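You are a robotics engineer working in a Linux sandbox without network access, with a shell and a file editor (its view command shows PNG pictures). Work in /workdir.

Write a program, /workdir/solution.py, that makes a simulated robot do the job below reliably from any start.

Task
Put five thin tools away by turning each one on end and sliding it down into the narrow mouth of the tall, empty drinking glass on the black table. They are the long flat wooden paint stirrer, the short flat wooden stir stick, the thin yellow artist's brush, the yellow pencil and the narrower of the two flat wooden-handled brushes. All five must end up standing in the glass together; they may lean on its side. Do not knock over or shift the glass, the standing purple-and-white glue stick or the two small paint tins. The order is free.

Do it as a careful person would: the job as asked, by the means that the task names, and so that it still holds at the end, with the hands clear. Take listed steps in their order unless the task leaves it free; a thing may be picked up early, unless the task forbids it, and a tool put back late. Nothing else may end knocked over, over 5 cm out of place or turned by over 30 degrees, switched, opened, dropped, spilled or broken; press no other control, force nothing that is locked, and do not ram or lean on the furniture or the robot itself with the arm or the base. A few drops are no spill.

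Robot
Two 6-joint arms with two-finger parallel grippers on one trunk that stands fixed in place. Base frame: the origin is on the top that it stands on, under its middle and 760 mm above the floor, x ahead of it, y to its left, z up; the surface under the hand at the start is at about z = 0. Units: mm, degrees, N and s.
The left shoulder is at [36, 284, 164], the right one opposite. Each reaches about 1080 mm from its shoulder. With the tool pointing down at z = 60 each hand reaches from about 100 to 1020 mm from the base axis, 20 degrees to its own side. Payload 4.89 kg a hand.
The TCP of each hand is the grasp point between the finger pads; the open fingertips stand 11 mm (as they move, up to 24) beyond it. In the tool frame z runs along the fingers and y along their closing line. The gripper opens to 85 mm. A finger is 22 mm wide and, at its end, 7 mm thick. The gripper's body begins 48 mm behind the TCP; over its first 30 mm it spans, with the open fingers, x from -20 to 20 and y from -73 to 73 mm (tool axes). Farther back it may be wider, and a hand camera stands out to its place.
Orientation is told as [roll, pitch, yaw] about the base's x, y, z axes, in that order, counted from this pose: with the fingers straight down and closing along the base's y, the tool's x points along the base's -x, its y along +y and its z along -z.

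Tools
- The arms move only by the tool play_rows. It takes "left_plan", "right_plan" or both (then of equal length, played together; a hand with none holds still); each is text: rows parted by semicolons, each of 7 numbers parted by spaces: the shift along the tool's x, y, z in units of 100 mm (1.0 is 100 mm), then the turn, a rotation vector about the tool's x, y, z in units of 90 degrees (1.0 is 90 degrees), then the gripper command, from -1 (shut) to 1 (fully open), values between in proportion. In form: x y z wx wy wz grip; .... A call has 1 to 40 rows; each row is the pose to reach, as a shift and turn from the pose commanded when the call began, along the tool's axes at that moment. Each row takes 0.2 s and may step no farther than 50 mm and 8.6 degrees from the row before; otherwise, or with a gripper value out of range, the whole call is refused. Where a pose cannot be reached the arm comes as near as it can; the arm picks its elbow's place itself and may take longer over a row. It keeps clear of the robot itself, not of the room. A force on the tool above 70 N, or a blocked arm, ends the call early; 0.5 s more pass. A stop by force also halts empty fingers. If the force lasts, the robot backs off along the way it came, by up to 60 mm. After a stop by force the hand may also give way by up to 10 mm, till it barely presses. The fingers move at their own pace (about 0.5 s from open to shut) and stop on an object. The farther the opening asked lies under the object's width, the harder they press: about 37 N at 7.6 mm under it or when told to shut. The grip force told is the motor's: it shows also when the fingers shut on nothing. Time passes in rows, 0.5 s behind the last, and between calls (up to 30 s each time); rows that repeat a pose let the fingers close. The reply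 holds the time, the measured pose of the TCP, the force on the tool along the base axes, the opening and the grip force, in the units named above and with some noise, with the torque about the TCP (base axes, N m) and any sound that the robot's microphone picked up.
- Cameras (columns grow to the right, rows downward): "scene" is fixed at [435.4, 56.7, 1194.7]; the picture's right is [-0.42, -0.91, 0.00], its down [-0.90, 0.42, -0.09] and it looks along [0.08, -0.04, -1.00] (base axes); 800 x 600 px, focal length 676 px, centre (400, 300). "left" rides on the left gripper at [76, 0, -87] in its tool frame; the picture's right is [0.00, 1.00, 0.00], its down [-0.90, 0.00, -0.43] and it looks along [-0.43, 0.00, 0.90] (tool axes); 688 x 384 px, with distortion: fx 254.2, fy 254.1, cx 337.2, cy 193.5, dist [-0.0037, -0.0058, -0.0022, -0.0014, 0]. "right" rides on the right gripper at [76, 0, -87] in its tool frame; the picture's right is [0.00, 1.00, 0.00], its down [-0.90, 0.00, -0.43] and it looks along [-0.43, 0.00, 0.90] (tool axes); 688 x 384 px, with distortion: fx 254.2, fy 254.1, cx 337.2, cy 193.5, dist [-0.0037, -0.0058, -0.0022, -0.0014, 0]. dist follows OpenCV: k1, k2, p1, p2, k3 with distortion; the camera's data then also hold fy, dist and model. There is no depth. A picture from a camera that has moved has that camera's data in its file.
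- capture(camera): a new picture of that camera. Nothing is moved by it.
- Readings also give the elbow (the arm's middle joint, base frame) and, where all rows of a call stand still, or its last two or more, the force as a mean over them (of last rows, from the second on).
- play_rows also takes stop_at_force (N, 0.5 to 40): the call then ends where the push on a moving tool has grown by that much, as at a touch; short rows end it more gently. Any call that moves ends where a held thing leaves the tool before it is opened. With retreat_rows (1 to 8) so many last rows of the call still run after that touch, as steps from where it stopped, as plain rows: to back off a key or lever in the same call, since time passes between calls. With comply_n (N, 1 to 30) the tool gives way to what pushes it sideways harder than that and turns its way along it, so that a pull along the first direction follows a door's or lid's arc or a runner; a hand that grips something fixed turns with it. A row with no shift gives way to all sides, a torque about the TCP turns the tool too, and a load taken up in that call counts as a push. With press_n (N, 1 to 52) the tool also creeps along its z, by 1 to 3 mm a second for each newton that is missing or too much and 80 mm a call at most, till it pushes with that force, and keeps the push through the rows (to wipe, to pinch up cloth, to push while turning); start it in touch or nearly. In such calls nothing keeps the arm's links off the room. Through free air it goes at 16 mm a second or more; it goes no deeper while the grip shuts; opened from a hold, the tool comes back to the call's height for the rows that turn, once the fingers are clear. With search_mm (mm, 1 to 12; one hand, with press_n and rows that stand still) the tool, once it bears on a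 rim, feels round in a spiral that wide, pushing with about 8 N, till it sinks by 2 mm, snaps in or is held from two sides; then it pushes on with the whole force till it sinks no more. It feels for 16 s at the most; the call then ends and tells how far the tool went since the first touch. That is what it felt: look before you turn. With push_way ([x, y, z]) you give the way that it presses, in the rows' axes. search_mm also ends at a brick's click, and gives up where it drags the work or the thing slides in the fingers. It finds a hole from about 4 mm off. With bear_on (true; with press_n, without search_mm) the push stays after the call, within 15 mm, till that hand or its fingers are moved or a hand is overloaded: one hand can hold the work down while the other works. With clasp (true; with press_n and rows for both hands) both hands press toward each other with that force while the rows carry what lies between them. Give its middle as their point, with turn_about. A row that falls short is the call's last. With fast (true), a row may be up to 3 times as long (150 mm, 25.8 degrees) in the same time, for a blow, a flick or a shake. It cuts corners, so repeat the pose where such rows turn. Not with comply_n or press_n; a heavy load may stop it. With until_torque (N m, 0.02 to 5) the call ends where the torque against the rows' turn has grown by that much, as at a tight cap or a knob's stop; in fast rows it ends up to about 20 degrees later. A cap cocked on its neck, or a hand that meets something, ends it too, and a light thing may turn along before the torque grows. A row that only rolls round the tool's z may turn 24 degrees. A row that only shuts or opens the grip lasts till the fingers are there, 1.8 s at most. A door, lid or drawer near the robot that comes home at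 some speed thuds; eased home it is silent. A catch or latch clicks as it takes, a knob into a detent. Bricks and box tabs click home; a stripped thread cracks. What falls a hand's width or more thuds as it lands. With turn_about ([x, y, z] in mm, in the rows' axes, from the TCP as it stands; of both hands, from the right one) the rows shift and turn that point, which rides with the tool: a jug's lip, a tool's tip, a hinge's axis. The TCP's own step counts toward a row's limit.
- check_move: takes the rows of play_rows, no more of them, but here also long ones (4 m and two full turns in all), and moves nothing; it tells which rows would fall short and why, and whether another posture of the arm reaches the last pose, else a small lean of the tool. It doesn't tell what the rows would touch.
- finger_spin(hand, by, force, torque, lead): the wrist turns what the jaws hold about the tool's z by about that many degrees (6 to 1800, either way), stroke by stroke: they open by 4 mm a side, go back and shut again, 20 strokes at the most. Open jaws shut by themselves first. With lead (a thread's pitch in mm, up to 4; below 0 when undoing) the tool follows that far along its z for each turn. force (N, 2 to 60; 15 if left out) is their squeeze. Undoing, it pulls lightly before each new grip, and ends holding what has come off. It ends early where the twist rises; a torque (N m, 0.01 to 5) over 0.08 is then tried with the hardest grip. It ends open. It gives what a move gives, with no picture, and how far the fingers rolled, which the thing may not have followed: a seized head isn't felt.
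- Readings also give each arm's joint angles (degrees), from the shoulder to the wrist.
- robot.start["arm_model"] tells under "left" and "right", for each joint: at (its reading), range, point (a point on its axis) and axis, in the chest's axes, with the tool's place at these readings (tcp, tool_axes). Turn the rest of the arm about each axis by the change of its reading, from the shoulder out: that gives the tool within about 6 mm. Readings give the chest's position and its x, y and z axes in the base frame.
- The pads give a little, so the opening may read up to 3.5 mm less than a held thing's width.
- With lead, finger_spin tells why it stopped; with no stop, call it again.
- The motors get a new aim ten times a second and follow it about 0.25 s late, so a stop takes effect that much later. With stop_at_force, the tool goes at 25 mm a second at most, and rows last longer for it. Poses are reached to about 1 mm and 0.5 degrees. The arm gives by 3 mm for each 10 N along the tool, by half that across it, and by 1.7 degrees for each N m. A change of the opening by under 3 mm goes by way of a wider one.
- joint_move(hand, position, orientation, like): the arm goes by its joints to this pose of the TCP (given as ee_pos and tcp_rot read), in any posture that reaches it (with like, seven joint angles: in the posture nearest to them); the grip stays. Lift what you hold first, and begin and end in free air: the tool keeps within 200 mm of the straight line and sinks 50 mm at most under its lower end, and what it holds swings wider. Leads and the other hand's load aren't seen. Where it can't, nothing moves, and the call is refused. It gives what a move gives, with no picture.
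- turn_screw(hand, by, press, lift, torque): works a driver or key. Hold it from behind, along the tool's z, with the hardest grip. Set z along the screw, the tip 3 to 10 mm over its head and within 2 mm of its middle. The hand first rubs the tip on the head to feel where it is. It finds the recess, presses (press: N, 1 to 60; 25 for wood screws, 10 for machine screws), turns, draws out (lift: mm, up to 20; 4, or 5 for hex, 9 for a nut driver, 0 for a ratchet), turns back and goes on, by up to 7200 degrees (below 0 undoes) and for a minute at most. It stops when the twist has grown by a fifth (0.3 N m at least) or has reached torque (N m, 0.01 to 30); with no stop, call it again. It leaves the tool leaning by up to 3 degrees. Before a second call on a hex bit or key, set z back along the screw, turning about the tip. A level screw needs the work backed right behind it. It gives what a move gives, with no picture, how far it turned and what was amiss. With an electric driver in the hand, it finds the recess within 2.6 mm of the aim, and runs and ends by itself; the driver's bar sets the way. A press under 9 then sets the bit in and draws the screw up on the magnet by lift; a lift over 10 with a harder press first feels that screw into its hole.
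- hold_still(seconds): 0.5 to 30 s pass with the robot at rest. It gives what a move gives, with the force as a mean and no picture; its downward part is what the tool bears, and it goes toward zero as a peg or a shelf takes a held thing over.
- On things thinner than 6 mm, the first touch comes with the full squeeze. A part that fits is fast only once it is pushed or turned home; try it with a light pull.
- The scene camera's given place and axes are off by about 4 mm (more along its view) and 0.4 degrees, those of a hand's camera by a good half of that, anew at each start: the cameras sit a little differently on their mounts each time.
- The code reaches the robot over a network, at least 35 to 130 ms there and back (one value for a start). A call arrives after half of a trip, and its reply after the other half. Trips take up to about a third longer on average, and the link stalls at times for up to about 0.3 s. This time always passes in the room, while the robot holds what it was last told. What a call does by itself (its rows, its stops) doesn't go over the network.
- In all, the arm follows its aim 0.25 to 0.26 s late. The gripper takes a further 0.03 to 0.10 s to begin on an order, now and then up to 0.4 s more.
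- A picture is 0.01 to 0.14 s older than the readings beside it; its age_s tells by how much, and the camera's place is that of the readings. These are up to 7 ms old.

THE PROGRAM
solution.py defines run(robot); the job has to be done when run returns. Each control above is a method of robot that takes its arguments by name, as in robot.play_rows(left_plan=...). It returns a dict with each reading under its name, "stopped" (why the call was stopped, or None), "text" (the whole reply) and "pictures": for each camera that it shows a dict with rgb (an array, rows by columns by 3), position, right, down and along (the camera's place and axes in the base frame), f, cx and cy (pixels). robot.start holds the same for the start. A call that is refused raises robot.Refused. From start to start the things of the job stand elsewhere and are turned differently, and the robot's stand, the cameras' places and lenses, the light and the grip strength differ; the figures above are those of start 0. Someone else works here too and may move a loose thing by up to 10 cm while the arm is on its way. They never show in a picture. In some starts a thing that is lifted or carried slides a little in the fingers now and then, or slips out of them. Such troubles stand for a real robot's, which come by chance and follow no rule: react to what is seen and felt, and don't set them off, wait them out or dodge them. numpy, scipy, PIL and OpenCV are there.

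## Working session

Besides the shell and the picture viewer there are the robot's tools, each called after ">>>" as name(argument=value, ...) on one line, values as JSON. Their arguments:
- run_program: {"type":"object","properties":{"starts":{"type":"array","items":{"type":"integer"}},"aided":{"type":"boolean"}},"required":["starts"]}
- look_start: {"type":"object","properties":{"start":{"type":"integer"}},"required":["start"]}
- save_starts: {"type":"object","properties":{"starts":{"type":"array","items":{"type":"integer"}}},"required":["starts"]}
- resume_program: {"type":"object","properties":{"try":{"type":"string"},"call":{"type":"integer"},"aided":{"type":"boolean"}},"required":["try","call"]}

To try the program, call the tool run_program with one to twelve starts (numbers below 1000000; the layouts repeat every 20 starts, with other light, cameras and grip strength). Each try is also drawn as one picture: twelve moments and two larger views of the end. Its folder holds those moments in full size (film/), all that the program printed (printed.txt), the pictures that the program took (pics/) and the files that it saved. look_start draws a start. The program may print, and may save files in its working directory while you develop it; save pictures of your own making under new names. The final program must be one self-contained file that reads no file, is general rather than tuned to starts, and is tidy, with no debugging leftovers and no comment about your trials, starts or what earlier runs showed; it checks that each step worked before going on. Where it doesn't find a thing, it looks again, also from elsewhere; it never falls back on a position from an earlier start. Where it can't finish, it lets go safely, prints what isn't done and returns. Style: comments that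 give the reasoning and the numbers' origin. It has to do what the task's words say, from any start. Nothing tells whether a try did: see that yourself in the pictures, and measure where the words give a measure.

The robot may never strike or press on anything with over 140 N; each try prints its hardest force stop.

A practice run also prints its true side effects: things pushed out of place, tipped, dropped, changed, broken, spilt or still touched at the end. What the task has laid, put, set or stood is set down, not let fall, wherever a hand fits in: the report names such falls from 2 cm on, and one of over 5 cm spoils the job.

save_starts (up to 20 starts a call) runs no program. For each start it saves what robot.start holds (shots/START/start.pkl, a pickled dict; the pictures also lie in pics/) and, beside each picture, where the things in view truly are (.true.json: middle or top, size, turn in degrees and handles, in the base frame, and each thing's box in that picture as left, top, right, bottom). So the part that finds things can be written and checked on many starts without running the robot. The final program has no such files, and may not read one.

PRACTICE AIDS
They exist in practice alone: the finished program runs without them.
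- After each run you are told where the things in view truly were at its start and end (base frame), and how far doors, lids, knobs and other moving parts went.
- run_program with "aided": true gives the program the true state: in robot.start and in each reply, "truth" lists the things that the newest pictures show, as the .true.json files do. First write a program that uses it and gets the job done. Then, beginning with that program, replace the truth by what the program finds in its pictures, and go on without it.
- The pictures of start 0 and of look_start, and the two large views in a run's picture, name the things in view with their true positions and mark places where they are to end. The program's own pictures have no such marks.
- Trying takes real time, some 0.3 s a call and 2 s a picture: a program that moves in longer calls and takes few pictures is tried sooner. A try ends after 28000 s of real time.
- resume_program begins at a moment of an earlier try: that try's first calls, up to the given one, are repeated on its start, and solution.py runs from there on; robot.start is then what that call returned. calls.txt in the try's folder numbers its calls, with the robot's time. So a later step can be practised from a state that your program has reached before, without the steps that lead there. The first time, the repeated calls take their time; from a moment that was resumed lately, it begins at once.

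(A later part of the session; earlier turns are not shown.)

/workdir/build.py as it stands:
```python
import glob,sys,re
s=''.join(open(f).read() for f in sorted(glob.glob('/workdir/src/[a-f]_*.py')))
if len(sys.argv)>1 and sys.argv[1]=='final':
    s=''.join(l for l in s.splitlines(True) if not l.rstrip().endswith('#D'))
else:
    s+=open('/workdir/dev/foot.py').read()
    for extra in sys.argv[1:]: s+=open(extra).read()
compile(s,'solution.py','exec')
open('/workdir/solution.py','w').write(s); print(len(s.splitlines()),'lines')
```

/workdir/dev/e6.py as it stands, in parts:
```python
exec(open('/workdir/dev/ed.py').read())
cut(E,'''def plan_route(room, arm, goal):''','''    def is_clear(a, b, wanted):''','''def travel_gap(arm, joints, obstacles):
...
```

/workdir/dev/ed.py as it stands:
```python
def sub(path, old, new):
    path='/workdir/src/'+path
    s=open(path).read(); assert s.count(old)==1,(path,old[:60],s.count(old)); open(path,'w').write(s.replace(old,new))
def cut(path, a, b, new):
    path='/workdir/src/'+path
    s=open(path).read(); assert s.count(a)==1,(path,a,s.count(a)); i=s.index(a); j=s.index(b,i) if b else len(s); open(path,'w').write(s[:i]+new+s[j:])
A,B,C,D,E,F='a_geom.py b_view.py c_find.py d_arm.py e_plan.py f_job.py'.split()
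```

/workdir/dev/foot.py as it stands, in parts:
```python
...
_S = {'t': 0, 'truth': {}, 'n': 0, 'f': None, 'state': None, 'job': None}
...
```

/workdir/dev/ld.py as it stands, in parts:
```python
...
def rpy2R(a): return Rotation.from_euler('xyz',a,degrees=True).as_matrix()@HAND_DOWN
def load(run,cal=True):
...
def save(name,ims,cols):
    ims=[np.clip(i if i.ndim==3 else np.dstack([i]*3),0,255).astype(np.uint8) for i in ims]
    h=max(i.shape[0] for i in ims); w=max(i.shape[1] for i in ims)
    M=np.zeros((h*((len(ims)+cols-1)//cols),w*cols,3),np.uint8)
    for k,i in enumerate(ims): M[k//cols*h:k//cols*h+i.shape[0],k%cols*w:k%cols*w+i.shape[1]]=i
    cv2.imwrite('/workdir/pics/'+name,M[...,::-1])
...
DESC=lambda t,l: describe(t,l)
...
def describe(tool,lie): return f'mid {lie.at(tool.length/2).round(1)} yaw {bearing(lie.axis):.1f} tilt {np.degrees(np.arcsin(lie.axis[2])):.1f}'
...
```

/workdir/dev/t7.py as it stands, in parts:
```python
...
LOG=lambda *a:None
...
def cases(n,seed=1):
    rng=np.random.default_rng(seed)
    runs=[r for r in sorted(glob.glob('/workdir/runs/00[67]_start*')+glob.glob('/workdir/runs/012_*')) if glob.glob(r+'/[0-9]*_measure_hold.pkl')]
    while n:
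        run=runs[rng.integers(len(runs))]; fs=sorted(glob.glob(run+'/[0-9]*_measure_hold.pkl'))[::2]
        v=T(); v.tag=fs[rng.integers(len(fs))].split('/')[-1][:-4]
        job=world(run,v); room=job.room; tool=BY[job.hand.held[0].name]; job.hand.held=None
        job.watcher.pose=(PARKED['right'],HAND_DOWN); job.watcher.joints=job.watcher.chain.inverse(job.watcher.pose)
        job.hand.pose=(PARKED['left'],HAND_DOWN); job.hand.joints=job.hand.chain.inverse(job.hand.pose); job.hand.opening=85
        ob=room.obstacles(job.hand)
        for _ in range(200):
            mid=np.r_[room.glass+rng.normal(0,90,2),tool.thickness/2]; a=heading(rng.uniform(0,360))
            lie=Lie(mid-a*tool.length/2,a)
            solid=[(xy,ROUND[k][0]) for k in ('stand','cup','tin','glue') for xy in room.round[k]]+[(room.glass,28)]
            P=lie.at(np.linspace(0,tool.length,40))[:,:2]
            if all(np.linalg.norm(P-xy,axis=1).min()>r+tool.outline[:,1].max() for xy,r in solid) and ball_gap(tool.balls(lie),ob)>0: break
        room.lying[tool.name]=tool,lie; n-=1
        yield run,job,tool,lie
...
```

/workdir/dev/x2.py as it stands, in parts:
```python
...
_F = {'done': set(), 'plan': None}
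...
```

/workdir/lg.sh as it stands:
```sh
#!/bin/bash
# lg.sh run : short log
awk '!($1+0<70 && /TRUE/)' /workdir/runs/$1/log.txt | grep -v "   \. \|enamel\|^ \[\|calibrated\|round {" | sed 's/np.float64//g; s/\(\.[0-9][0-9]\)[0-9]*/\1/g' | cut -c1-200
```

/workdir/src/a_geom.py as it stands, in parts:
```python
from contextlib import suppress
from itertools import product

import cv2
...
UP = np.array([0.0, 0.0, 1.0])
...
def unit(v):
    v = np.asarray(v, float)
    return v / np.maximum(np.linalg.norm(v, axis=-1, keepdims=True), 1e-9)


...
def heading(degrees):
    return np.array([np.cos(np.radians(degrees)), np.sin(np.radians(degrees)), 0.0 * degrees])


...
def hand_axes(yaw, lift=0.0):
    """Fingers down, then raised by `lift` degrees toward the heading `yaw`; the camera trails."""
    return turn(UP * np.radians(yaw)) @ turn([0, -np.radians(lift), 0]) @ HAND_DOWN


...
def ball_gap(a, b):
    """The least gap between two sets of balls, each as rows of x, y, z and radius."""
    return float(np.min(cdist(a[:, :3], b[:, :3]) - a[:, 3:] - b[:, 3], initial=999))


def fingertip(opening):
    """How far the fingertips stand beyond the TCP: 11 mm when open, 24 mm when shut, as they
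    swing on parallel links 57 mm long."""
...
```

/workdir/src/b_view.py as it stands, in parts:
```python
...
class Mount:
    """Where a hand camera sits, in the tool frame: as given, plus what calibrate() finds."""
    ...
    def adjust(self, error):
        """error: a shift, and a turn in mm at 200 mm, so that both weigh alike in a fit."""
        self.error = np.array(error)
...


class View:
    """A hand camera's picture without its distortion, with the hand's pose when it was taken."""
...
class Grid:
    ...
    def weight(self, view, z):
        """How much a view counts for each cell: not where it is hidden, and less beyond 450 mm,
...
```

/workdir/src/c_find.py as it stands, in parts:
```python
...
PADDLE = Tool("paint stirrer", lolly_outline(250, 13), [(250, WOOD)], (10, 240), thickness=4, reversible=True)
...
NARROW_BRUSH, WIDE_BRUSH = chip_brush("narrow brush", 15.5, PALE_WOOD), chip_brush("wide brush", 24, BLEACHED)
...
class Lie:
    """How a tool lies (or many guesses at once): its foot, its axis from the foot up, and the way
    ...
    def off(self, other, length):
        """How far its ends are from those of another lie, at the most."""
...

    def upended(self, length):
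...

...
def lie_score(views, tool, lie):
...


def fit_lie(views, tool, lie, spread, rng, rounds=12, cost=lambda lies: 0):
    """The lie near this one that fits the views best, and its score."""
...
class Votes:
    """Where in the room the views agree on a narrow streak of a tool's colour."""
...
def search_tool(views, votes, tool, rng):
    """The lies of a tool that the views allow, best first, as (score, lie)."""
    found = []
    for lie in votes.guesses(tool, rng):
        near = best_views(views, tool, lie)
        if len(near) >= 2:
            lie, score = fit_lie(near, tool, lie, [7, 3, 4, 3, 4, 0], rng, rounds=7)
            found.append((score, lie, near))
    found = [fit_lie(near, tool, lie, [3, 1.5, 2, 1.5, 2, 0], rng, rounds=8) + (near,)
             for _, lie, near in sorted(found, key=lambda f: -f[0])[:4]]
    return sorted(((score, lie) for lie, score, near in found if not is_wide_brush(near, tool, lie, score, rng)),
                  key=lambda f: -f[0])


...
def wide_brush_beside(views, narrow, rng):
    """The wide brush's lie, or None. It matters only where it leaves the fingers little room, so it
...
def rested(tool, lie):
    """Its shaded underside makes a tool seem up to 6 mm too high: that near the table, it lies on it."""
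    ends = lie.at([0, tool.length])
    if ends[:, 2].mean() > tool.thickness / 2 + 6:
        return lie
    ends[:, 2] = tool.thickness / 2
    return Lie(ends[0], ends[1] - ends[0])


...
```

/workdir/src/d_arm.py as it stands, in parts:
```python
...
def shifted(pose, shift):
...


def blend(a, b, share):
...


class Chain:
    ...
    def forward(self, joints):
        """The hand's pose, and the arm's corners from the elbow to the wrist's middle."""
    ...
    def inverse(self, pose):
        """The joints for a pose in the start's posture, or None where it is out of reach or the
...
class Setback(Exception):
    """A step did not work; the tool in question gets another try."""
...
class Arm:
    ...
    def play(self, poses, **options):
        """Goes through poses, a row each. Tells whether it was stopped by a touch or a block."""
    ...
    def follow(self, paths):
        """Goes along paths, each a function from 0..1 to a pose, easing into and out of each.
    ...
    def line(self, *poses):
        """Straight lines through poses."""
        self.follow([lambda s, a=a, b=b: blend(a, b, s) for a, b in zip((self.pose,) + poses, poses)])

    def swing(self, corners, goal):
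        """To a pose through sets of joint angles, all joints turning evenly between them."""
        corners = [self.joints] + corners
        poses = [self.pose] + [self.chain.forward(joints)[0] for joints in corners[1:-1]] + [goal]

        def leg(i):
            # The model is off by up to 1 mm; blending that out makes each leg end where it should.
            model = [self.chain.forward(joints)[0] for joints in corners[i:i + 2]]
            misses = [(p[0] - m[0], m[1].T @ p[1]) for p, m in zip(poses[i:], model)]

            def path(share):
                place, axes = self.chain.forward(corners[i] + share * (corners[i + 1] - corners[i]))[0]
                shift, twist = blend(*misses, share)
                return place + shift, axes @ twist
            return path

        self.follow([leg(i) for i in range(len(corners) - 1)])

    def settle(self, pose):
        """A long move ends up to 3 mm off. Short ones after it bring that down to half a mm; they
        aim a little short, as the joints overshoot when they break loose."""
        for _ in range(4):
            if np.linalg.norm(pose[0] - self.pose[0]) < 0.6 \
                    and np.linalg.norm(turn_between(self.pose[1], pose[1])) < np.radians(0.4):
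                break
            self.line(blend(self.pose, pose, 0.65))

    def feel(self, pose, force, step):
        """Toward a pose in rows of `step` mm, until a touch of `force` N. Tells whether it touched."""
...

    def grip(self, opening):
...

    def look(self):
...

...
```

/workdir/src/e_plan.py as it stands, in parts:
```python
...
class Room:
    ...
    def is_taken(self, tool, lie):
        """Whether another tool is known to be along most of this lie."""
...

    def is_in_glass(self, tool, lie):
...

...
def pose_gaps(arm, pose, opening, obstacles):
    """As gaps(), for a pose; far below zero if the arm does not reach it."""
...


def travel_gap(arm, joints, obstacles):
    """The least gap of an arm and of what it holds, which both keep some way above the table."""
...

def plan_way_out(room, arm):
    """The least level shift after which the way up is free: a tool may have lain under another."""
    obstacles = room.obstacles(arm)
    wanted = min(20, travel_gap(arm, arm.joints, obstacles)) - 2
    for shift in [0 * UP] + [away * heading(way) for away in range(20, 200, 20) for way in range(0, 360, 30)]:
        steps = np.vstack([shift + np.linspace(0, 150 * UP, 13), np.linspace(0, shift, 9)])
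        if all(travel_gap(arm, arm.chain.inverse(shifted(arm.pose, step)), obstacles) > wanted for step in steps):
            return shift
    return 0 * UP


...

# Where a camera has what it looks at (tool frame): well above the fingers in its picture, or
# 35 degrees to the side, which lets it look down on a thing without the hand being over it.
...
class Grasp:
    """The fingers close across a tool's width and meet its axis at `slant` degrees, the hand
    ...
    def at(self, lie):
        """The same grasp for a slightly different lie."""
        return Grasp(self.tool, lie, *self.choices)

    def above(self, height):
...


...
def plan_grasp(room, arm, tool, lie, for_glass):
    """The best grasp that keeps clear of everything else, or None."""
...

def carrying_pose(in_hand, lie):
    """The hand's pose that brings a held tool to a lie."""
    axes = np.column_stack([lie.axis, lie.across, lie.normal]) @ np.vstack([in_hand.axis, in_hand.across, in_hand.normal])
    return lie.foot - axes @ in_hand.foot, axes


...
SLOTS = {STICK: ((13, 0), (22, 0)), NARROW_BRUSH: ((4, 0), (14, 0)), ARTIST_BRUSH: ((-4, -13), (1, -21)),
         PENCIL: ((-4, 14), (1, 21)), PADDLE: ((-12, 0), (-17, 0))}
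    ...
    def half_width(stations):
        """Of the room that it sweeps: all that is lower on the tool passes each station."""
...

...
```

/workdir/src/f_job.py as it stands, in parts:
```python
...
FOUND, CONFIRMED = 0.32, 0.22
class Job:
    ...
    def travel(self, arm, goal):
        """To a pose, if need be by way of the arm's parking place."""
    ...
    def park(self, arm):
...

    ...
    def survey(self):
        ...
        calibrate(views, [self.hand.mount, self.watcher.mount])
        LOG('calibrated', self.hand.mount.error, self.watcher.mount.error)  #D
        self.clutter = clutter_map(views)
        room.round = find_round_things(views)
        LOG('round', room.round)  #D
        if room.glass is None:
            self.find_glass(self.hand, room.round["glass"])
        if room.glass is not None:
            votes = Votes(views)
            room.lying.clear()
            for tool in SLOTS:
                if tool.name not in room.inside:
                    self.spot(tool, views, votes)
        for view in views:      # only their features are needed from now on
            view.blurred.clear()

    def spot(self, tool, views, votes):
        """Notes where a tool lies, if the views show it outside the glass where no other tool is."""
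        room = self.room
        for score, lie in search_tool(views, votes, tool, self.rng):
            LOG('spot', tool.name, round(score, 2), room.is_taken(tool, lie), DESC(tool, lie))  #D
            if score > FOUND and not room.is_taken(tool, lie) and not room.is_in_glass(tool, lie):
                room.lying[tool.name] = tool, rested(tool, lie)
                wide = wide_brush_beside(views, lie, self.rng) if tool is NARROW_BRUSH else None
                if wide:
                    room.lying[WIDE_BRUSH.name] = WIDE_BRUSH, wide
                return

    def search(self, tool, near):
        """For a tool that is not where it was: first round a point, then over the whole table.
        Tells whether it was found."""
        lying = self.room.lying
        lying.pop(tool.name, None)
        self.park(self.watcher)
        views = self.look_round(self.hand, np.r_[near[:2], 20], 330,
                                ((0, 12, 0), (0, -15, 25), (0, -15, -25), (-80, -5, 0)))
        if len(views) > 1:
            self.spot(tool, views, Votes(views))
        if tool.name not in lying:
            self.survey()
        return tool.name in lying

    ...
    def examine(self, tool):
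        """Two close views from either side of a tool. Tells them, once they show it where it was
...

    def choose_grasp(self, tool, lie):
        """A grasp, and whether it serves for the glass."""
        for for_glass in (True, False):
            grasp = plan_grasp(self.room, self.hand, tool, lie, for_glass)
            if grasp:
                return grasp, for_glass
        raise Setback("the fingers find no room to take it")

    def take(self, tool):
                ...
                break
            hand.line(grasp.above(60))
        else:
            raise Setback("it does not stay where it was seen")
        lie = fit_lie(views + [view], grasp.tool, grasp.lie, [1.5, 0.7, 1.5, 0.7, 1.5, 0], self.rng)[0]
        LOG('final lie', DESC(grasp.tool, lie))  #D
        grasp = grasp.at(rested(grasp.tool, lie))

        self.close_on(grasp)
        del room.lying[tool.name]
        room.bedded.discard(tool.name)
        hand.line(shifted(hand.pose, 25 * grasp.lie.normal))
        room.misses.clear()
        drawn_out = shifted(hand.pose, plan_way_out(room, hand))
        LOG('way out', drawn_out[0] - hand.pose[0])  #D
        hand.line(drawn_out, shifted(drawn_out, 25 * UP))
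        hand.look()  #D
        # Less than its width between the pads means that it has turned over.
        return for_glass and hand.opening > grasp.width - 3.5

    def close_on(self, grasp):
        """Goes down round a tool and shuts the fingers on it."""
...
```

```bash
cd /workdir; cat > dev/e7.py <<'EOF'
exec(open('/workdir/dev/ed.py').read())
cut(E,'''def plan_way_out(room, arm):''','''# Where a camera has what it looks at''','''def line_is_clear(arm, pose, shift, obstacles, wanted):
    """Whether a straight move from a pose keeps the wanted gap."""
    steps = np.linspace(0, shift, int(np.linalg.norm(shift) / 12) + 2)[1:]
    return all(travel_gap(arm, arm.chain.inverse(shifted(pose, step)), obstacles) > wanted for step in steps)


def plan_way_out(room, arm):
    """The least level shift after which the way up is free: a tool may have lain under another."""
    obstacles = room.obstacles(arm)
    wanted = min(20, travel_gap(arm, arm.joints, obstacles)) - 2
    shifts = [0 * UP] + [away * heading(way) for away in range(20, 200, 20) for way in range(0, 360, 30)]
    return next((shift for shift in shifts if line_is_clear(arm, shifted(arm.pose, shift), 150 * UP, obstacles, wanted)
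                 and line_is_clear(arm, arm.pose, shift, obstacles, wanted)), 0 * UP)


def plan_route(room, arm, goal):
    """A way to a pose with 20 mm to spare, or with as much as its two ends have; None if there is
    none. It goes straight up, swings over and comes straight down, as low as it can, and is told
    as the swing's two ends, each a pose with its joint angles."""
    obstacles = room.obstacles(arm)

    def places_over(pose, joints):
        wanted, places = min(20, travel_gap(arm, joints, obstacles)) - 3, [(pose, joints)]
        for rise in (50, 60, 80, 100):
            if not line_is_clear(arm, pose, rise * UP, obstacles, wanted):
                break
            pose = shifted(pose, rise * UP)
            places.append((pose, arm.chain.inverse(pose)))
        return places

    end = arm.chain.inverse(goal)
    swings = [] if end is None else product(places_over(arm.pose, arm.joints), places_over(goal, end))
    for up, over in sorted(swings, key=lambda swing: sum(pose[0][2] for pose, _ in swing)):
        count = int(np.abs(up[1] - over[1]).max() / np.radians(2)) + 2
        if all(travel_gap(arm, joints, obstacles) > 20 for joints in np.linspace(up[1], over[1], count)):
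            return up, over
    return None


''')
cut(D,'''    def swing(self, corners, goal):''','''    def settle(self, pose):''','''    def swing(self, route, goal):
        """Along a route of plan_route(). Between its two places all joints turn evenly."""
        (up, first), (over, last) = route
        # The model is off by up to 1 mm; blending that out makes the swing end where it should.
        models = [self.chain.forward(joints)[0] for joints in (first, last)]
        misses = [(pose[0] - model[0], model[1].T @ pose[1]) for pose, model in zip((up, over), models)]

        def between(share):
            place, axes = self.chain.forward(first + share * (last - first))[0]
            shift, twist = blend(*misses, share)
            return place + shift, axes @ twist

        self.follow([partial(blend, self.pose, up), between, partial(blend, over, goal)])

''')
sub(D,'''[lambda s, a=a, b=b: blend(a, b, s) for a, b in zip((self.pose,) + poses, poses)]''','''[partial(blend, a, b) for a, b in zip((self.pose,) + poses, poses)]''')
sub(A,'''from itertools import product
''','''from functools import partial
from itertools import product
''')

# greedy claims
cut(F,'''            votes = Votes(views)
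            room.lying.clear()''','''        for view in views:      # only''','''            room.lying.clear()
            self.spot([tool for tool in SLOTS if tool.name not in room.inside], views)
''')
cut(F,'''    def spot(self, tool, views, votes):''','''    def search(self, tool, near):''','''    def spot(self, tools, views):
        """Notes where tools lie outside the glass. The best fits claim their places first, as the
        stir stick also fits half of the paint stirrer."""
        room, votes = self.room, Votes(views)
        fits = [(score, tool, lie) for tool in tools for score, lie in search_tool(views, votes, tool, self.rng)]
        unseen = set(tools)
        for score, tool, lie in sorted(fits, key=lambda fit: -fit[0]):
            if tool in unseen: LOG('spot', tool.name, round(score, 2), room.is_taken(tool, lie), DESC(tool, lie))  #D
            if score > FOUND and tool in unseen and not room.is_taken(tool, lie):
                unseen.remove(tool)
                if not room.is_in_glass(tool, lie):
                    room.lying[tool.name] = tool, rested(tool, lie)
                    wide = wide_brush_beside(views, lie, self.rng) if tool is NARROW_BRUSH else None
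                    if wide:
                        room.lying[WIDE_BRUSH.name] = WIDE_BRUSH, wide

''')
sub(F,'''self.spot(tool, views, Votes(views))''','''self.spot([tool], views)''')

# on edge
cut(C,'''    found = [fit_lie(near, tool, lie, [3, 1.5, 2, 1.5, 2, 0]''','''    return sorted(((score, lie) for lie, score, near''','''    found = [(lie, near) for _, lie, near in sorted(found, key=lambda f: -f[0])[:4]]
    if tool.flat:       # after a fall it may stand on its edge
        height = tool.outline[:, 1].max()
        found += [(Lie(np.r_[lie.foot[:2], height], lie.axis * [1, 1, 0], UP), near) for lie, near in found
                  if lie.at(tool.length / 2)[2] < height + 12]
    found = [fit_lie(near, tool, lie, [3, 1.5, 2, 1.5, 2, 0], rng, rounds=8) + (near,) for lie, near in found]
''')

# drag
sub(E,'''def carrying_pose(in_hand, lie):''','''def plan_slide(room, arm, tool, lie):
    """For a tool that the fingers cannot get round: a pose of the shut fingers on top of it, and
    the shift along its length that brings it to where they can."""
    obstacles, balls = room.obstacles(arm, but=tool.name), tool.balls(lie)
    for away in (40, -40, 70, -70, 110, -110, 150, -150):
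        shifts = np.linspace(0, away * unit(lie.axis * [1, 1, 0]), abs(away) // 10 + 1)
        gaps_on_way = [ball_gap(balls + np.r_[shift, 0], obstacles) for shift in shifts]
        # There has to be room 10 mm before the end, as the tool may lag behind the fingers.
        if min(gaps_on_way) < min(1, gaps_on_way[0]) - 1 \\
                or not plan_grasp(room, arm, tool, Lie(lie.foot + shifts[-2], lie.axis), for_glass=False):
            continue
        best_gap, best = 0, None
        for lift, yaw, station in product((0, 15, -15, 30), range(0, 360, 30), np.linspace(*tool.solid, 7)):
            axes = hand_axes(yaw, lift)
            # The fingertips touch with their lower edge.
            top = lie.at(station) + UP * min(tool.thickness / 2, tool.half_width(station))
            pose = top - fingertip(0) * axes[:, 2] + 11 * np.sign(axes[2, 0].round(3)) * axes[:, 0], axes
            gap = np.inf
            for shift in (*shifts[::2], 40 * UP, shifts[-1] + 40 * UP):
                gap = min(gap, 12 - 0.1 * abs(lift), *pose_gaps(arm, shifted(pose, shift), 0, obstacles))
                if gap <= best_gap:
                    break
            else:
                best_gap, best = gap, pose
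        if best:
            return best, shifts[-1]
    raise Setback("the fingers find no room to take it")


def carrying_pose(in_hand, lie):''')
cut(F,'''    def choose_grasp(self, tool, lie):''','''        self.close_on(grasp)''','''    def slide_free(self, tool):
        """Slides a tool along its length, under the shut fingertips, to where it can be taken."""
        hand, lie = self.hand, self.room.lying[tool.name][1]
        pose, shift = plan_slide(self.room, hand, tool, lie)
        LOG('slide', pose[0] - lie.foot, np.degrees(np.arccos(-pose[1][2, 2])), shift)  #D
        hand.grip(0)
        self.travel(hand, shifted(pose, 40 * UP))
        hand.line(shifted(pose, 14 * UP))
        hand.settle(shifted(pose, 14 * UP))
        if hand.feel(shifted(pose, -6 * UP), force=2.5, step=1.0):
            # The rubber pads hold it better than the table does; 4 N is 50 times its weight.
            hand.play([shifted(hand.pose, step) for step in np.linspace(0, shift, 25)],
                      press_n=4, push_way=(-UP @ hand.pose[1]).tolist())
            self.room.lying[tool.name] = tool, Lie(lie.foot + shift, lie.axis, lie.across)
        hand.line(shifted(hand.pose, 40 * UP))

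    def take(self, tool):
        """Picks a tool up. Tells whether it is held in a way that serves for the glass."""
        hand, room = self.hand, self.room
        self.park(self.watcher)
        for _ in range(3):
            views = self.examine(tool)
            lie = room.lying[tool.name][1]
            for_glass = plan_grasp(room, hand, tool, lie, for_glass=True)
            grasp = for_glass or plan_grasp(room, hand, tool, lie, for_glass=False)
            if not grasp:
                self.slide_free(tool)
                continue
            LOG('grasp', bool(for_glass), grasp.tool is tool, grasp.choices, round(grasp.depth, 1), 'roll', round(np.degrees(np.arcsin(grasp.lie.across[2]))), 'cover', round(grasp.cover, 1), 'drop', round(grasp.drop, 1), pose_gaps(hand, grasp.pose, grasp.opening, room.obstacles(hand, but=tool.name)))  #D
            hand.grip(grasp.opening)
            self.travel(hand, grasp.above(40))
            hand.line(grasp.above(22))
            # A last look, since things get moved while the arm is on its way.
            view, lie = hand.look(), lie if grasp.tool is tool else lie.upended(tool.length)
            seen, score = fit_lie([view], grasp.tool, lie, [4, 1.5, 0, 1.5, 0, 0], self.rng)
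            ends = [0, tool.length]  #D
            LOG('last look', round(score, 2), round(lie_score([view], grasp.tool, lie), 2), (seen.at(ends) - lie.at(ends)).ravel())  #D
            if score > CONFIRMED and seen.off(lie, tool.length) < 5:
                break
            hand.line(grasp.above(60))
        else:
            raise Setback("it does not stay where it was seen")
        lie = rested(grasp.tool, fit_lie(views + [view], grasp.tool, lie, [1.5, 0.7, 1.5, 0.7, 1.5, 0], self.rng)[0])
        LOG('final lie', DESC(grasp.tool, lie))  #D
        grasp = grasp.at(lie)

''')
sub(F,'''        return for_glass and hand.opening''','''        return bool(for_glass) and hand.opening''')
sub(E,'''        return Grasp(self.tool, lie, *self.choices)''','''        return Grasp(self.tool, Lie(lie.foot, lie.axis, self.lie.across), *self.choices)''')
EOF
python3 dev/e7.py; sed -i 's/g,fg=job.choose_grasp(tool,lie); r=.glass. if fg else .relay./r="glass" if plan_grasp(job.room,job.hand,tool,lie,True) else "relay" if plan_grasp(job.room,job.hand,tool,lie,False) else (plan_slide(job.room,job.hand,tool,lie),"slide")[1]/' dev/t7.py; sed -i "s/glob.glob('\/workdir\/runs\/012_\*')) if/glob.glob('\/workdir\/runs\/012_*')) if/" dev/t7.py; timeout 550 python3 dev/t7.py 150
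cat > dev/t10.py <<'EOF'
exec(open('/workdir/dev/ld.py').read())
run='/workdir/runs/013_start7'
fs=[f for f in sorted(glob.glob(run+'/[0-9]*_search.pkl'))]
import re
n=[int(l.split()[2]) for l in open(run+'/log.txt') if '   . ' in l and 943<float(l.split()[0])<960]
V=[]
for f in fs:
    if n[0]<=int(f.split('/')[-1][:3])<=n[-1]+1:
        r=pickle.load(open(f,'rb')); h,c=list(r['pictures'].items())[0]; s=r['state']; m=Mount(); m.adjust(r['know']['mounts'][h=='right'])
        V.append(View(c,(np.array(s[h+'_ee_pos']),rpy2R(s[h+'_tcp_rot'])),s[h+'_opening'],m))
print(len(V)); votes=Votes(V)
for sd in range(2):
  for s,l in search_tool(V,votes,PADDLE,np.random.default_rng(sd))[:4]: print(round(s,2),describe(PADDLE,l),l.across)
save('t.png',[v.rgb for v in V],2)
EOF
python3 dev/t10.py
```

```text
11 t5 stir stick [-23.  95.] 38 [563. 265.]
32 t8 narrow brush [ -7. -58.] 25 [562. 231.]
74 15 paint stirrer [ 142. -110.] -40 [582.  56.]
76 14 stir stick [-60. -18.] -88 [559. 118.]
83 11 paint stirrer [ 123. -117.] -24 [580. 120.]
[(("artist's brush", 'glass'), 12), (("artist's brush", 'relay'), 15), (("artist's brush", 'slide'), 1), (('narrow brush', 'glass'), 19), (('narrow brush', 'none'), 1), (('narrow brush', 'relay'), 11), (('narrow brush', 'slide'), 2), (('paint stirrer', 'glass'), 35), (('paint stirrer', 'none'), 2), (('paint stirrer', 'relay'), 5), (('pencil', 'glass'), 15), (('pencil', 'relay'), 4), (('pencil', 'slide'), 3), (('stir stick', 'glass'), 10), (('stir stick', 'none'), 2), (('stir stick', 'relay'), 12), (('stir stick', 'slide'), 1)] 139.46032619476318
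4
0.47 mid [616.1 234.5  12.7] yaw 25.4 tilt 1.4 [-0.02 -0.01  1.  ]
0.47 mid [616.3 234.4  12.6] yaw -154.7 tilt -1.1 [-0.02 -0.01  1.  ]
0.47 mid [616.5 234.3  12.1] yaw 25.3 tilt 1.2 [-0.02 -0.01  1.  ]
0.33 mid [644.6 246.2   9.6] yaw 23.1 tilt -0.1 [0. 0. 1.]
0.47 mid [616.1 234.4  12.7] yaw -154.6 tilt -1.4 [-0.02 -0.01  1.  ]
0.47 mid [616.1 234.4  12.6] yaw -154.6 tilt -1.4 [-0.02 -0.01  1.  ]
0.46 mid [616.5 234.5  12.4] yaw -154.9 tilt -0.3 [-0.01 -0.    1.  ]
0.27 mid [606.3 190.5  41.4] yaw 78.8 tilt 76.7 [-0.97  0.24 -0.01]
```

```bash
cd /workdir; python3 - <<'EOF'
exec(open('/workdir/dev/ed.py').read())
sub(C,'''    if ends[:, 2].mean() > tool.thickness / 2 + 6:''','''    if ends[:, 2].mean() > tool.thickness / 2 + 6 or abs(lie.across[2]) > 0.7:''')
sub(C,'''    """Its shaded underside makes a tool seem up to 6 mm too high: that near the table, it lies on it."""''','''    """Its shaded underside makes a tool seem up to 6 mm too high: that near the table, it lies on
    it, unless it stands on its edge."""''')
EOF
cat > dev/x3.py <<'EOF'

# forced slides, on the starts whose glass stands at one of these places
_pg = plan_grasp; _slid = set()
def _slides():
    g = _S['job'].room.glass
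    return any(np.linalg.norm(g - p) < 4 for p in SLIDE_AT)
def plan_grasp(room, arm, tool, lie, for_glass):
    if _slides() and sys._getframe(1).f_code.co_name == 'take' and tool.name not in _slid:
        _F['plan'] = {}
        if lie.at(tool.length / 2)[2] > 12:
            if for_glass: return None
        else:
            if not for_glass: _slid.add(tool.name)
            return None
    return _pg(room, arm, tool, lie, for_glass)
SLIDE_AT = [(605, 178), (584, 87)]
EOF
python3 build.py dev/x2.py dev/x3.py
```

```text
1818 lines
```

>>> run_program(starts=[18,1,19,7,2], aided=true)

```text
start 18: the simulator could not run this start; take another

start 1: the program ran to its end; ended at 1202 s after 593 calls; force stops 0; side effects: none; picture: runs/014_start1/film.png
truly, at the start (base frame, mm): wooden paint paddle middle [500.0, 230.0, 74.0], turned -90.0 degrees; tall glass middle [583.0, 87.0, 75.0], turned 68.0 degrees; round display stand middle [604.0, -166.0, 34.0], turned -90.0 degrees; yellow artist brush middle [375.0, -164.0, 42.0], turned 0.0 degrees; pencil middle [707.0, 258.0, 4.0], turned -159.0 degrees; narrow chip brush middle [382.0, -188.0, 46.0], turned -6.0 degrees; wooden stir stick middle [830.0, 50.0, 73.0], turned -90.0 degrees; glue stick middle [978.0, 176.0, 49.0], turned 74.0 degrees; brown jar lid middle [661.0, -140.0, 185.0], turned -89.0 degrees; gold paint flip lid middle [611.0, -222.0, 159.0], turned to -0.0 degrees (shut 0.0, open 150.0); pearl paint flip lid middle [585.0, -268.0, 159.0], turned to -0.0 degrees (shut 0.0, open 150.0); silver glitter paint flip lid middle [589.0, -88.0, 159.0], turned to -0.0 degrees (shut 0.0, open 150.0); black bottle cap middle [611.0, -222.0, 148.0], turned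 -98.0 degrees; black bottle cap middle [586.0, -268.0, 148.0], turned -86.0 degrees; gold glitter paint flip lid middle [565.0, -57.0, 159.0], turned to -0.0 degrees (shut 0.0, open 150.0); black bottle cap middle [589.0, -88.0, 148.0], turned -76.0 degrees
truly, at the end (base frame, mm): wooden paint paddle middle [564.0, 98.0, 139.0], turned -40.0 degrees; tall glass middle [583.0, 87.0, 75.0], turned 68.0 degrees; round display stand middle [604.0, -166.0, 34.0], turned -90.0 degrees; yellow artist brush middle [581.0, 68.0, 103.0], turned -51.0 degrees; pencil middle [599.0, 99.0, 99.0], turned 163.0 degrees; narrow chip brush middle [596.0, 80.0, 111.0], turned -29.0 degrees; wooden stir stick middle [723.0, 131.0, 1.0], turned -109.0 degrees; glue stick middle [978.0, 176.0, 49.0], turned 74.0 degrees; old picture on canvas middle [365.0, 485.0, 9.0], turned -90.0 degrees; pearl paint flip lid middle [585.0, -268.0, 159.0], turned to -0.0 degrees (shut 0.0, open 150.0); black bottle cap middle [586.0, -268.0, 148.0], turned -86.0 degrees; white rag middle [418.0, -351.0, 10.0]; rinsing jar middle [500.0, -630.0, 58.0], turned -90.0 degrees; wide chip brush middle [384.0, -233.0, 43.0], turned -10.0 degrees; silver paint flip lid middle [630.0, -285.0, 159.0], turned to -0.0 degrees (shut 0.0, open 150.0); black bottle cap middle [630.0, -285.0, 148.0], turned -70.0 degrees
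truly, parts that move: gold paint flip lid turns from 0 (shut) to 150 (open) degrees: -0 at the start, -0 to -0 on the way, -0 at the end; pearl paint flip lid turns from 0 (shut) to 150 (open) degrees: -0 at the start, -0 to -0 on the way, -0 at the end; silver glitter paint flip lid turns from 0 (shut) to 150 (open) degrees: -0 at the start, -0 to -0 on the way, -0 at the end; gold glitter paint flip lid turns from 0 (shut) to 150 (open) degrees: -0 at the start, -0 to -0 on the way, -0 at the end; silver paint flip lid turns from 0 (shut) to 150 (open) degrees: -0 at the start, -0 to -0 on the way, -0 at the end
stir stick: the fingers did not close on it
stir stick: the fingers did not close on it
stir stick: the fingers did not close on it
stir stick: the fingers did not close on it
stir stick: the fingers did not close on it
stir stick: it slipped out of the fingers
stir stick: the fingers did not close on it
stir stick: the fingers did not close on it
stir stick: the fingers did not close on it
stir stick: the fingers did not close on it
not in the glass: stir stick

start 19: the program ran to its end; ended at 1317 s after 590 calls; force stops 0; side effects: art brush was dropped, not set down; picture: runs/014_start19/film.png
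truly, at the start (base frame, mm): wooden paint paddle middle [500.0, 230.0, 74.0], turned -90.0 degrees; tall glass middle [602.0, 80.0, 75.0], turned 143.0 degrees; round display stand middle [604.0, -166.0, 34.0], turned -90.0 degrees; yellow artist brush middle [375.0, -164.0, 42.0], turned 0.0 degrees; pencil middle [909.0, 123.0, 4.0], turned 107.0 degrees; narrow chip brush middle [382.0, -188.0, 46.0], turned -6.0 degrees; wooden stir stick middle [830.0, 50.0, 73.0], turned -90.0 degrees; glue stick middle [916.0, -16.0, 49.0], turned 35.0 degrees; pearl paint flip lid middle [585.0, -268.0, 159.0], turned to -0.0 degrees (shut 0.0, open 150.0); gold paint flip lid middle [611.0, -222.0, 159.0], turned to -0.0 degrees (shut 0.0, open 150.0); black bottle cap middle [586.0, -268.0, 148.0], turned -86.0 degrees; black bottle cap middle [611.0, -222.0, 148.0], turned -98.0 degrees; silver glitter paint flip lid middle [589.0, -88.0, 159.0], turned to -0.0 degrees (shut 0.0, open 150.0); gold glitter paint flip lid middle [565.0, -57.0, 159.0], turned to -0.0 degrees (shut 0.0, open 150.0); brown jar lid middle [661.0, -140.0, 185.0], turned -89.0 degrees; black bottle cap middle [589.0, -88.0, 148.0], turned -76.0 degrees
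truly, at the end (base frame, mm): wooden paint paddle middle [583.0, 92.0, 139.0], turned 162.0 degrees; tall glass middle [602.0, 80.0, 75.0], turned 143.0 degrees; round display stand middle [604.0, -166.0, 34.0], turned -90.0 degrees; yellow artist brush middle [650.0, -39.0, 68.0], turned -8.0 degrees; pencil middle [618.0, 92.0, 100.0], turned 165.0 degrees; narrow chip brush middle [615.0, 74.0, 111.0], turned -34.0 degrees; wooden stir stick middle [713.0, 167.0, 1.0], turned -88.0 degrees; glue stick middle [916.0, -16.0, 49.0], turned 35.0 degrees; old picture on canvas middle [365.0, 485.0, 9.0], turned -90.0 degrees; pearl paint flip lid middle [585.0, -268.0, 159.0], turned to -0.0 degrees (shut 0.0, open 150.0); black bottle cap middle [586.0, -268.0, 148.0], turned -86.0 degrees; white rag middle [418.0, -351.0, 10.0]; rinsing jar middle [500.0, -630.0, 58.0], turned -90.0 degrees; wide chip brush middle [384.0, -233.0, 42.0], turned -10.0 degrees; silver paint flip lid middle [630.0, -285.0, 159.0], turned to -0.0 degrees (shut 0.0, open 150.0); black bottle cap middle [630.0, -285.0, 148.0], turned -70.0 degrees
truly, parts that move: pearl paint flip lid turns from 0 (shut) to 150 (open) degrees: -0 at the start, -0 to -0 on the way, -0 at the end; gold paint flip lid turns from 0 (shut) to 150 (open) degrees: -0 at the start, -0 to -0 on the way, -0 at the end; silver glitter paint flip lid turns from 0 (shut) to 150 (open) degrees: -0 at the start, -0 to -0 on the way, -0 at the end; gold glitter paint flip lid turns from 0 (shut) to 150 (open) degrees: -0 at the start, -0 to -0 on the way, -0 at the end; silver paint flip lid turns from 0 (shut) to 150 (open) degrees: -0 at the start, -0 to -0 on the way, -0 at the end
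stir stick: it slipped out of the fingers
stir stick: it slipped out of the fingers
stir stick: the fingers did not close on it
stir stick: the fingers did not close on it
stir stick: the fingers did not close on it
stir stick: the fingers did not close on it
artist's brush: it slipped out of the fingers
artist's brush: the left arm has no clear way
artist's brush: the left arm has no clear way
artist's brush: the left arm has no clear way
artist's brush: the left arm has no clear way
artist's brush: the left arm has no clear way
pencil: it slipped out of the fingers
paint stirrer: it slipped out of the fingers
stir stick: the fingers did not close on it
stir stick: the fingers did not close on it
stir stick: the fingers did not close on it
stir stick: the fingers did not close on it
artist's brush: the left arm has no clear way
artist's brush: the left arm has no clear way
artist's brush: the left arm has no clear way
artist's brush: the left arm has no clear way
not in the glass: stir stick, artist's brush

start 7: the program ran to its end; ended at 962 s after 388 calls; force stops 0; side effects: pencil was dropped, not set down; stir paddle was dropped, not set down; art brush was dropped, not set down; picture: runs/014_start7/film.png
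truly, at the start (base frame, mm): wooden paint paddle middle [500.0, 230.0, 74.0], turned -90.0 degrees; tall glass middle [613.0, 192.0, 75.0], turned 106.0 degrees; round display stand middle [604.0, -166.0, 34.0], turned -90.0 degrees; yellow artist brush middle [375.0, -164.0, 42.0], turned 0.0 degrees; pencil middle [758.0, 252.0, 4.0], turned 138.0 degrees; narrow chip brush middle [382.0, -188.0, 46.0], turned -6.0 degrees; wooden stir stick middle [830.0, 50.0, 73.0], turned -90.0 degrees; glue stick middle [885.0, 173.0, 49.0], turned 131.0 degrees; gold glitter paint flip lid middle [565.0, -57.0, 159.0], turned to -0.0 degrees (shut 0.0, open 150.0); silver glitter paint flip lid middle [589.0, -88.0, 159.0], turned to -0.0 degrees (shut 0.0, open 150.0); black bottle cap middle [565.0, -57.0, 148.0], turned -93.0 degrees; black bottle cap middle [589.0, -88.0, 148.0], turned -76.0 degrees; brown jar lid middle [661.0, -140.0, 185.0], turned -89.0 degrees; gold paint flip lid middle [611.0, -222.0, 159.0], turned to -0.0 degrees (shut 0.0, open 150.0); pearl paint flip lid middle [585.0, -268.0, 159.0], turned to -0.0 degrees (shut 0.0, open 150.0); black bottle cap middle [611.0, -222.0, 148.0], turned -98.0 degrees
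truly, at the end (base frame, mm): wooden paint paddle middle [592.0, 199.0, 139.0], turned -42.0 degrees; tall glass middle [613.0, 192.0, 75.0], turned 106.0 degrees; round display stand middle [604.0, -166.0, 34.0], turned -90.0 degrees; yellow artist brush middle [608.0, 173.0, 103.0], turned -69.0 degrees; pencil middle [625.0, 203.0, 99.0], turned -10.0 degrees; narrow chip brush middle [624.0, 186.0, 110.0], turned -41.0 degrees; wooden stir stick middle [626.0, 183.0, 88.0], turned 151.0 degrees; glue stick middle [885.0, 173.0, 49.0], turned 131.0 degrees; old picture on canvas middle [365.0, 485.0, 9.0], turned -90.0 degrees; pearl paint flip lid middle [585.0, -268.0, 159.0], turned to -0.0 degrees (shut 0.0, open 150.0); black bottle cap middle [586.0, -268.0, 148.0], turned -86.0 degrees; white rag middle [418.0, -351.0, 10.0]; rinsing jar middle [500.0, -630.0, 58.0], turned -90.0 degrees; wide chip brush middle [383.0, -234.0, 42.0], turned -10.0 degrees; silver paint flip lid middle [630.0, -285.0, 159.0], turned to -0.0 degrees (shut 0.0, open 150.0); black bottle cap middle [630.0, -285.0, 148.0], turned -70.0 degrees
truly, parts that move: gold glitter paint flip lid turns from 0 (shut) to 150 (open) degrees: -0 at the start, -0 to -0 on the way, -0 at the end; silver glitter paint flip lid turns from 0 (shut) to 150 (open) degrees: -0 at the start, -0 to -0 on the way, -0 at the end; gold paint flip lid turns from 0 (shut) to 150 (open) degrees: -0 at the start, -0 to -0 on the way, -0 at the end; pearl paint flip lid turns from 0 (shut) to 150 (open) degrees: -0 at the start, -0 to -0 on the way, -0 at the end; silver paint flip lid turns from 0 (shut) to 150 (open) degrees: -0 at the start, -0 to -0 on the way, -0 at the end
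stir stick: it slipped out of the fingers
narrow brush: it slipped out of the fingers
artist's brush: it slipped out of the fingers
pencil: it slipped out of the fingers
paint stirrer: it slipped out of the fingers
all five tools stand in the glass

start 2: the program ran to its end; ended at 1000 s after 407 calls; force stops 0; side effects: none; picture: runs/014_start2/film.png
truly, at the start (base frame, mm): wooden paint paddle middle [450.0, 230.0, 74.0], turned -90.0 degrees; tall glass middle [530.0, 120.0, 75.0], turned -90.0 degrees; round display stand middle [554.0, -166.0, 34.0], turned -90.0 degrees; yellow artist brush middle [325.0, -164.0, 42.0], turned 0.0 degrees; pencil middle [875.0, 117.0, 4.0], turned 173.0 degrees; narrow chip brush middle [332.0, -188.0, 46.0], turned -6.0 degrees; wooden stir stick middle [780.0, 50.0, 73.0], turned -90.0 degrees; glue stick middle [911.0, 203.0, 49.0], turned -4.0 degrees; silver glitter paint flip lid middle [539.0, -88.0, 159.0], turned to -0.0 degrees (shut 0.0, open 150.0); gold glitter paint flip lid middle [515.0, -57.0, 159.0], turned to -0.0 degrees (shut 0.0, open 150.0); brown jar lid middle [611.0, -140.0, 185.0], turned -89.0 degrees; black bottle cap middle [539.0, -88.0, 148.0], turned -76.0 degrees; black bottle cap middle [515.0, -57.0, 148.0], turned -93.0 degrees; gold paint flip lid middle [561.0, -222.0, 159.0], turned to -0.0 degrees (shut 0.0, open 150.0); pearl paint flip lid middle [535.0, -268.0, 159.0], turned to -0.0 degrees (shut 0.0, open 150.0); black bottle cap middle [561.0, -222.0, 148.0], turned -98.0 degrees
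truly, at the end (base frame, mm): wooden paint paddle middle [512.0, 134.0, 139.0], turned -44.0 degrees; tall glass middle [530.0, 120.0, 75.0], turned -90.0 degrees; round display stand middle [554.0, -166.0, 34.0], turned -90.0 degrees; yellow artist brush middle [528.0, 101.0, 103.0], turned -50.0 degrees; pencil middle [546.0, 131.0, 99.0], turned 164.0 degrees; narrow chip brush middle [543.0, 112.0, 111.0], turned -30.0 degrees; glue stick middle [911.0, 203.0, 49.0], turned -4.0 degrees; pearl paint flip lid middle [535.0, -268.0, 159.0], turned to -0.0 degrees (shut 0.0, open 150.0); black bottle cap middle [536.0, -268.0, 148.0], turned -86.0 degrees; old picture on canvas middle [315.0, 485.0, 9.0], turned -90.0 degrees; silver paint flip lid middle [580.0, -285.0, 159.0], turned to -0.0 degrees (shut 0.0, open 150.0); black bottle cap middle [580.0, -285.0, 148.0], turned -70.0 degrees; rinsing jar middle [450.0, -630.0, 58.0], turned -90.0 degrees; white rag middle [368.0, -351.0, 10.0]; pearl paint bottle middle [536.0, -268.0, 107.0], turned -86.0 degrees; gold paint flip lid middle [561.0, -222.0, 159.0], turned to -0.0 degrees (shut 0.0, open 150.0)
truly, parts that move: silver glitter paint flip lid turns from 0 (shut) to 150 (open) degrees: -0 at the start, -0 to -0 on the way, -0 at the end; gold glitter paint flip lid turns from 0 (shut) to 150 (open) degrees: -0 at the start, -0 to -0 on the way, -0 at the end; gold paint flip lid turns from 0 (shut) to 150 (open) degrees: -0 at the start, -0 to -0 on the way, -0 at the end; pearl paint flip lid turns from 0 (shut) to 150 (open) degrees: -0 at the start, -0 to -0 on the way, -0 at the end; silver paint flip lid turns from 0 (shut) to 150 (open) degrees: -0 at the start, -0 to -0 on the way, -0 at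 the end
narrow brush: it slipped out of the fingers
pencil: it slipped out of the fingers
paint stirrer: it slipped out of the fingers
all five tools stand in the glass
```

```bash
cd /workdir; grep -A7 "  *slide \[" runs/014_start1/log.txt | grep "slide \[\|TRUE\|feel<sl\| l slide_free" | cut -c1-150 | head -24; ./lg.sh 014_start1 | awk '$1+0<420' | grep "grasp\|down\|shut\|TRUE wooden stir\|final" | tail -n +8| cut -c1-140 | head -40; grep "left_finger_force\|grip<close_on" runs/014_start1/log.txt | head -5
```

```text
 153.6 slide [-2.03 -5.64 25.  ] 0.0 [-13.56 -37.63   0.  ]
 533.7 slide [ 2.68  9.63 27.  ] 0.0 [10.72 38.54  0.  ]
 685.7 slide [10.17 48.95 27.22] 0.0 [ 8.14 39.16  0.  ]
 796.9 slide [-5.61 -2.12 27.75] 0.0 [-37.42 -14.15   0.  ]
 808.8    . 390 l _faulty<feel<slide_free<take 21 [784.7, 287.4, 31.5] [0.4, 0.1, 0.4] 0.0 [-0.5, 0.6, 1.6] stopped in row 17 (left hand): the force o
 814.4       TRUE pencil [670.0, 245.0, 4.0] -159.0 0 [0.0, 8.0]
 939.3 slide [ 3.45  9.39 26.  ] 0.0 [13.78 37.55  0.  ]
 952.8    . 457 l _faulty<feel<slide_free<take 20 [305.4, -101.1, 28.8] [0.1, 0.0, -0.1] 0.0 [0.0, 0.1, 0.4] stopped in row 14 (left hand): the force 
 958.4       TRUE wooden paint paddle [361.0, 45.0, 4.0] -110.0 1 [0.0, 8.0]
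 138.0       TRUE wooden stir stick [725.0, 130.0, 59.0] -110.0 0 [58.0, 60.0]
 140.0       TRUE wooden stir stick [723.0, 133.0, 27.0] -110.0 0 [26.0, 28.0]
 142.8       TRUE wooden stir stick [724.0, 131.0, 15.0] -110.0 0 [14.0, 16.0]
 145.1       TRUE wooden stir stick [723.0, 132.0, 1.0] -110.0 0 [0.0, 2.0]
 176.0       TRUE wooden stir stick [711.0, 96.0, 1.0] -110.0 0 [0.0, 2.0]
 186.1 grasp True False (False, 62, (142.0), 3.5, 6, False) 0.5 roll 0 cover 3.6 drop 16.4 ((70.88), (16.41))
 191.6 final lie mid [710.9  96.3   1. ] yaw 70.3 tilt 0.0  || true [711.0, 96.0, 1.0] -110.0 0
 196.8 down [ 0.56  0.2  -0.95] [0.  0.2 0.5]
 198.2 shut 0.0 18.0 [0.6 0.5 3.9]
 200.4       TRUE wooden stir stick [709.0, 96.0, 1.0] -110.0 0 [0.0, 2.0]
 209.4 grasp True False (False, 62, (142.0), 3.5, 6, False) 0.5 roll 0 cover 3.6 drop 16.4 ((71.18), (16.41))
 214.9 final lie mid [709.5  95.8   1. ] yaw 69.8 tilt 0.0  || true [709.0, 96.0, 1.0] -110.0 0
 220.1 down [-0.61  0.6  -0.85] [0.5 0.8 0.2]
 221.5 shut 0.0 18.0 [1.1 0.7 5. ]
 223.4       TRUE wooden stir stick [705.0, 97.0, 1.0] -111.0 0 [0.0, 2.0]
 239.9 grasp False False (False, 69, (88.0), 3.5, 6, False) 0.5 roll 0 cover 4.5 drop 71.5 ((62.56), (19.67))
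 253.7 final lie mid [705.2  97.2   1. ] yaw 69.1 tilt 0.0  || true [705.0, 97.0, 1.0] -111.0 0
 262.0 down [ 0.31 -1.11 -0.95] [ 0.3 -0.1  0.1]
 263.4 shut 17.6 18.0 [-0.8  0.1  2.4]
 264.4       TRUE wooden stir stick [705.0, 96.0, 26.0] -112.0 0 [25.0, 27.0]
 265.6       TRUE wooden stir stick [705.0, 96.0, 51.0] -112.0 0 [50.0, 52.0]
 265.6 lay down mid [724. 132.   1.] yaw 69.2 tilt 0.0  || true [705.0, 96.0, 51.0] -112.0 0
 267.8       TRUE wooden stir stick [724.0, 132.0, 45.0] -112.0 0 [44.0, 46.0]
 269.8       TRUE wooden stir stick [724.0, 130.0, 13.0] -112.0 0 [12.0, 14.0]
 272.4       TRUE wooden stir stick [723.0, 133.0, 1.0] -112.0 0 [0.0, 2.0]
 282.4 grasp True False (False, 62, (142.0), 3.5, 6, False) 0.5 roll 0 cover 3.6 drop 16.4 ((44.47), (16.41))
 295.7 grasp True False (False, 62, (142.0), 3.5, 6, False) 0.5 roll 0 cover 3.6 drop 16.4 ((44.22), (16.41))
 301.2 final lie mid [723.2 132.8   1. ] yaw 68.5 tilt 0.0  || true [723.0, 133.0, 1.0] -112.0 0
 306.4 down [-0.64 -0.6  -0.85] [-0.5  0.3 -0.7]
 307.8       TRUE wooden stir stick [727.0, 131.0, 1.0] -113.0 0 [0.0, 2.0]
 307.8 shut 0.2 18.0 [-0.3  0.4  4.8]
 309.6       TRUE wooden stir stick [734.0, 128.0, 1.0] -114.0 0 [0.0, 2.0]
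 348.9 grasp True True (False, 62, np.int64(142), 3.5, 6, False) 0.5 roll 0 cover 3.6 drop 16.4 ((53.30), (16.41))
 354.4 final lie mid [734.3 127.9   1. ] yaw 66.4 tilt 0.0  || true [734.0, 128.0, 1.0] -114.0 0
 361.7 down [ 0.22  0.08 -1.05] [0.5 1.2 0.7]
 363.1       TRUE wooden stir stick [732.0, 128.0, 1.0] -109.0 0 [0.0, 2.0]
 363.1 shut 0.0 18.0 [0.  0.6 5.1]
 364.9       TRUE wooden stir stick [728.0, 130.0, 1.0] -108.0 0 [0.0, 2.0]
 404.9 grasp True True (False, 62, np.int64(142), 3.5, 6, False) 0.5 roll 0 cover 3.6 drop 16.4 ((46.56), (16.41))
 419.1 grasp True True (False, 62, np.int64(142), 3.5, 6, False) 0.5 roll 0 cover 3.6 drop 16.4 ((46.60), (16.41))
 133.0    . 46 l _faulty<grip<close_on<take 3 [829.1, 109.6, 84.6] [-0.2, 21.1, 89.9] 18.1 [-0.7, 0.3, -0.2] 
 198.2    . 81 l _faulty<grip<close_on<take 3 [734.2, 162.2, 27.7] [-0.2, 27.9, 70.5] 0.0 [0.6, 0.5, 3.9] 
 200.4    . 82 l _faulty<grip<close_on<take 3 [734.1, 162.2, 27.9] [-0.1, 28.0, 70.5] 30.2 [0.5, 1.2, 0.1] 
 221.5    . 96 l _faulty<grip<close_on<take 3 [733.0, 160.2, 27.9] [-0.1, 27.9, 69.8] 0.0 [1.1, 0.7, 5.0] 
 223.4    . 97 l _faulty<grip<close_on<take 3 [732.9, 160.2, 28.1] [0.0, 28.0, 69.9] 29.9 [0.5, 0.5, -0.1] 
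```

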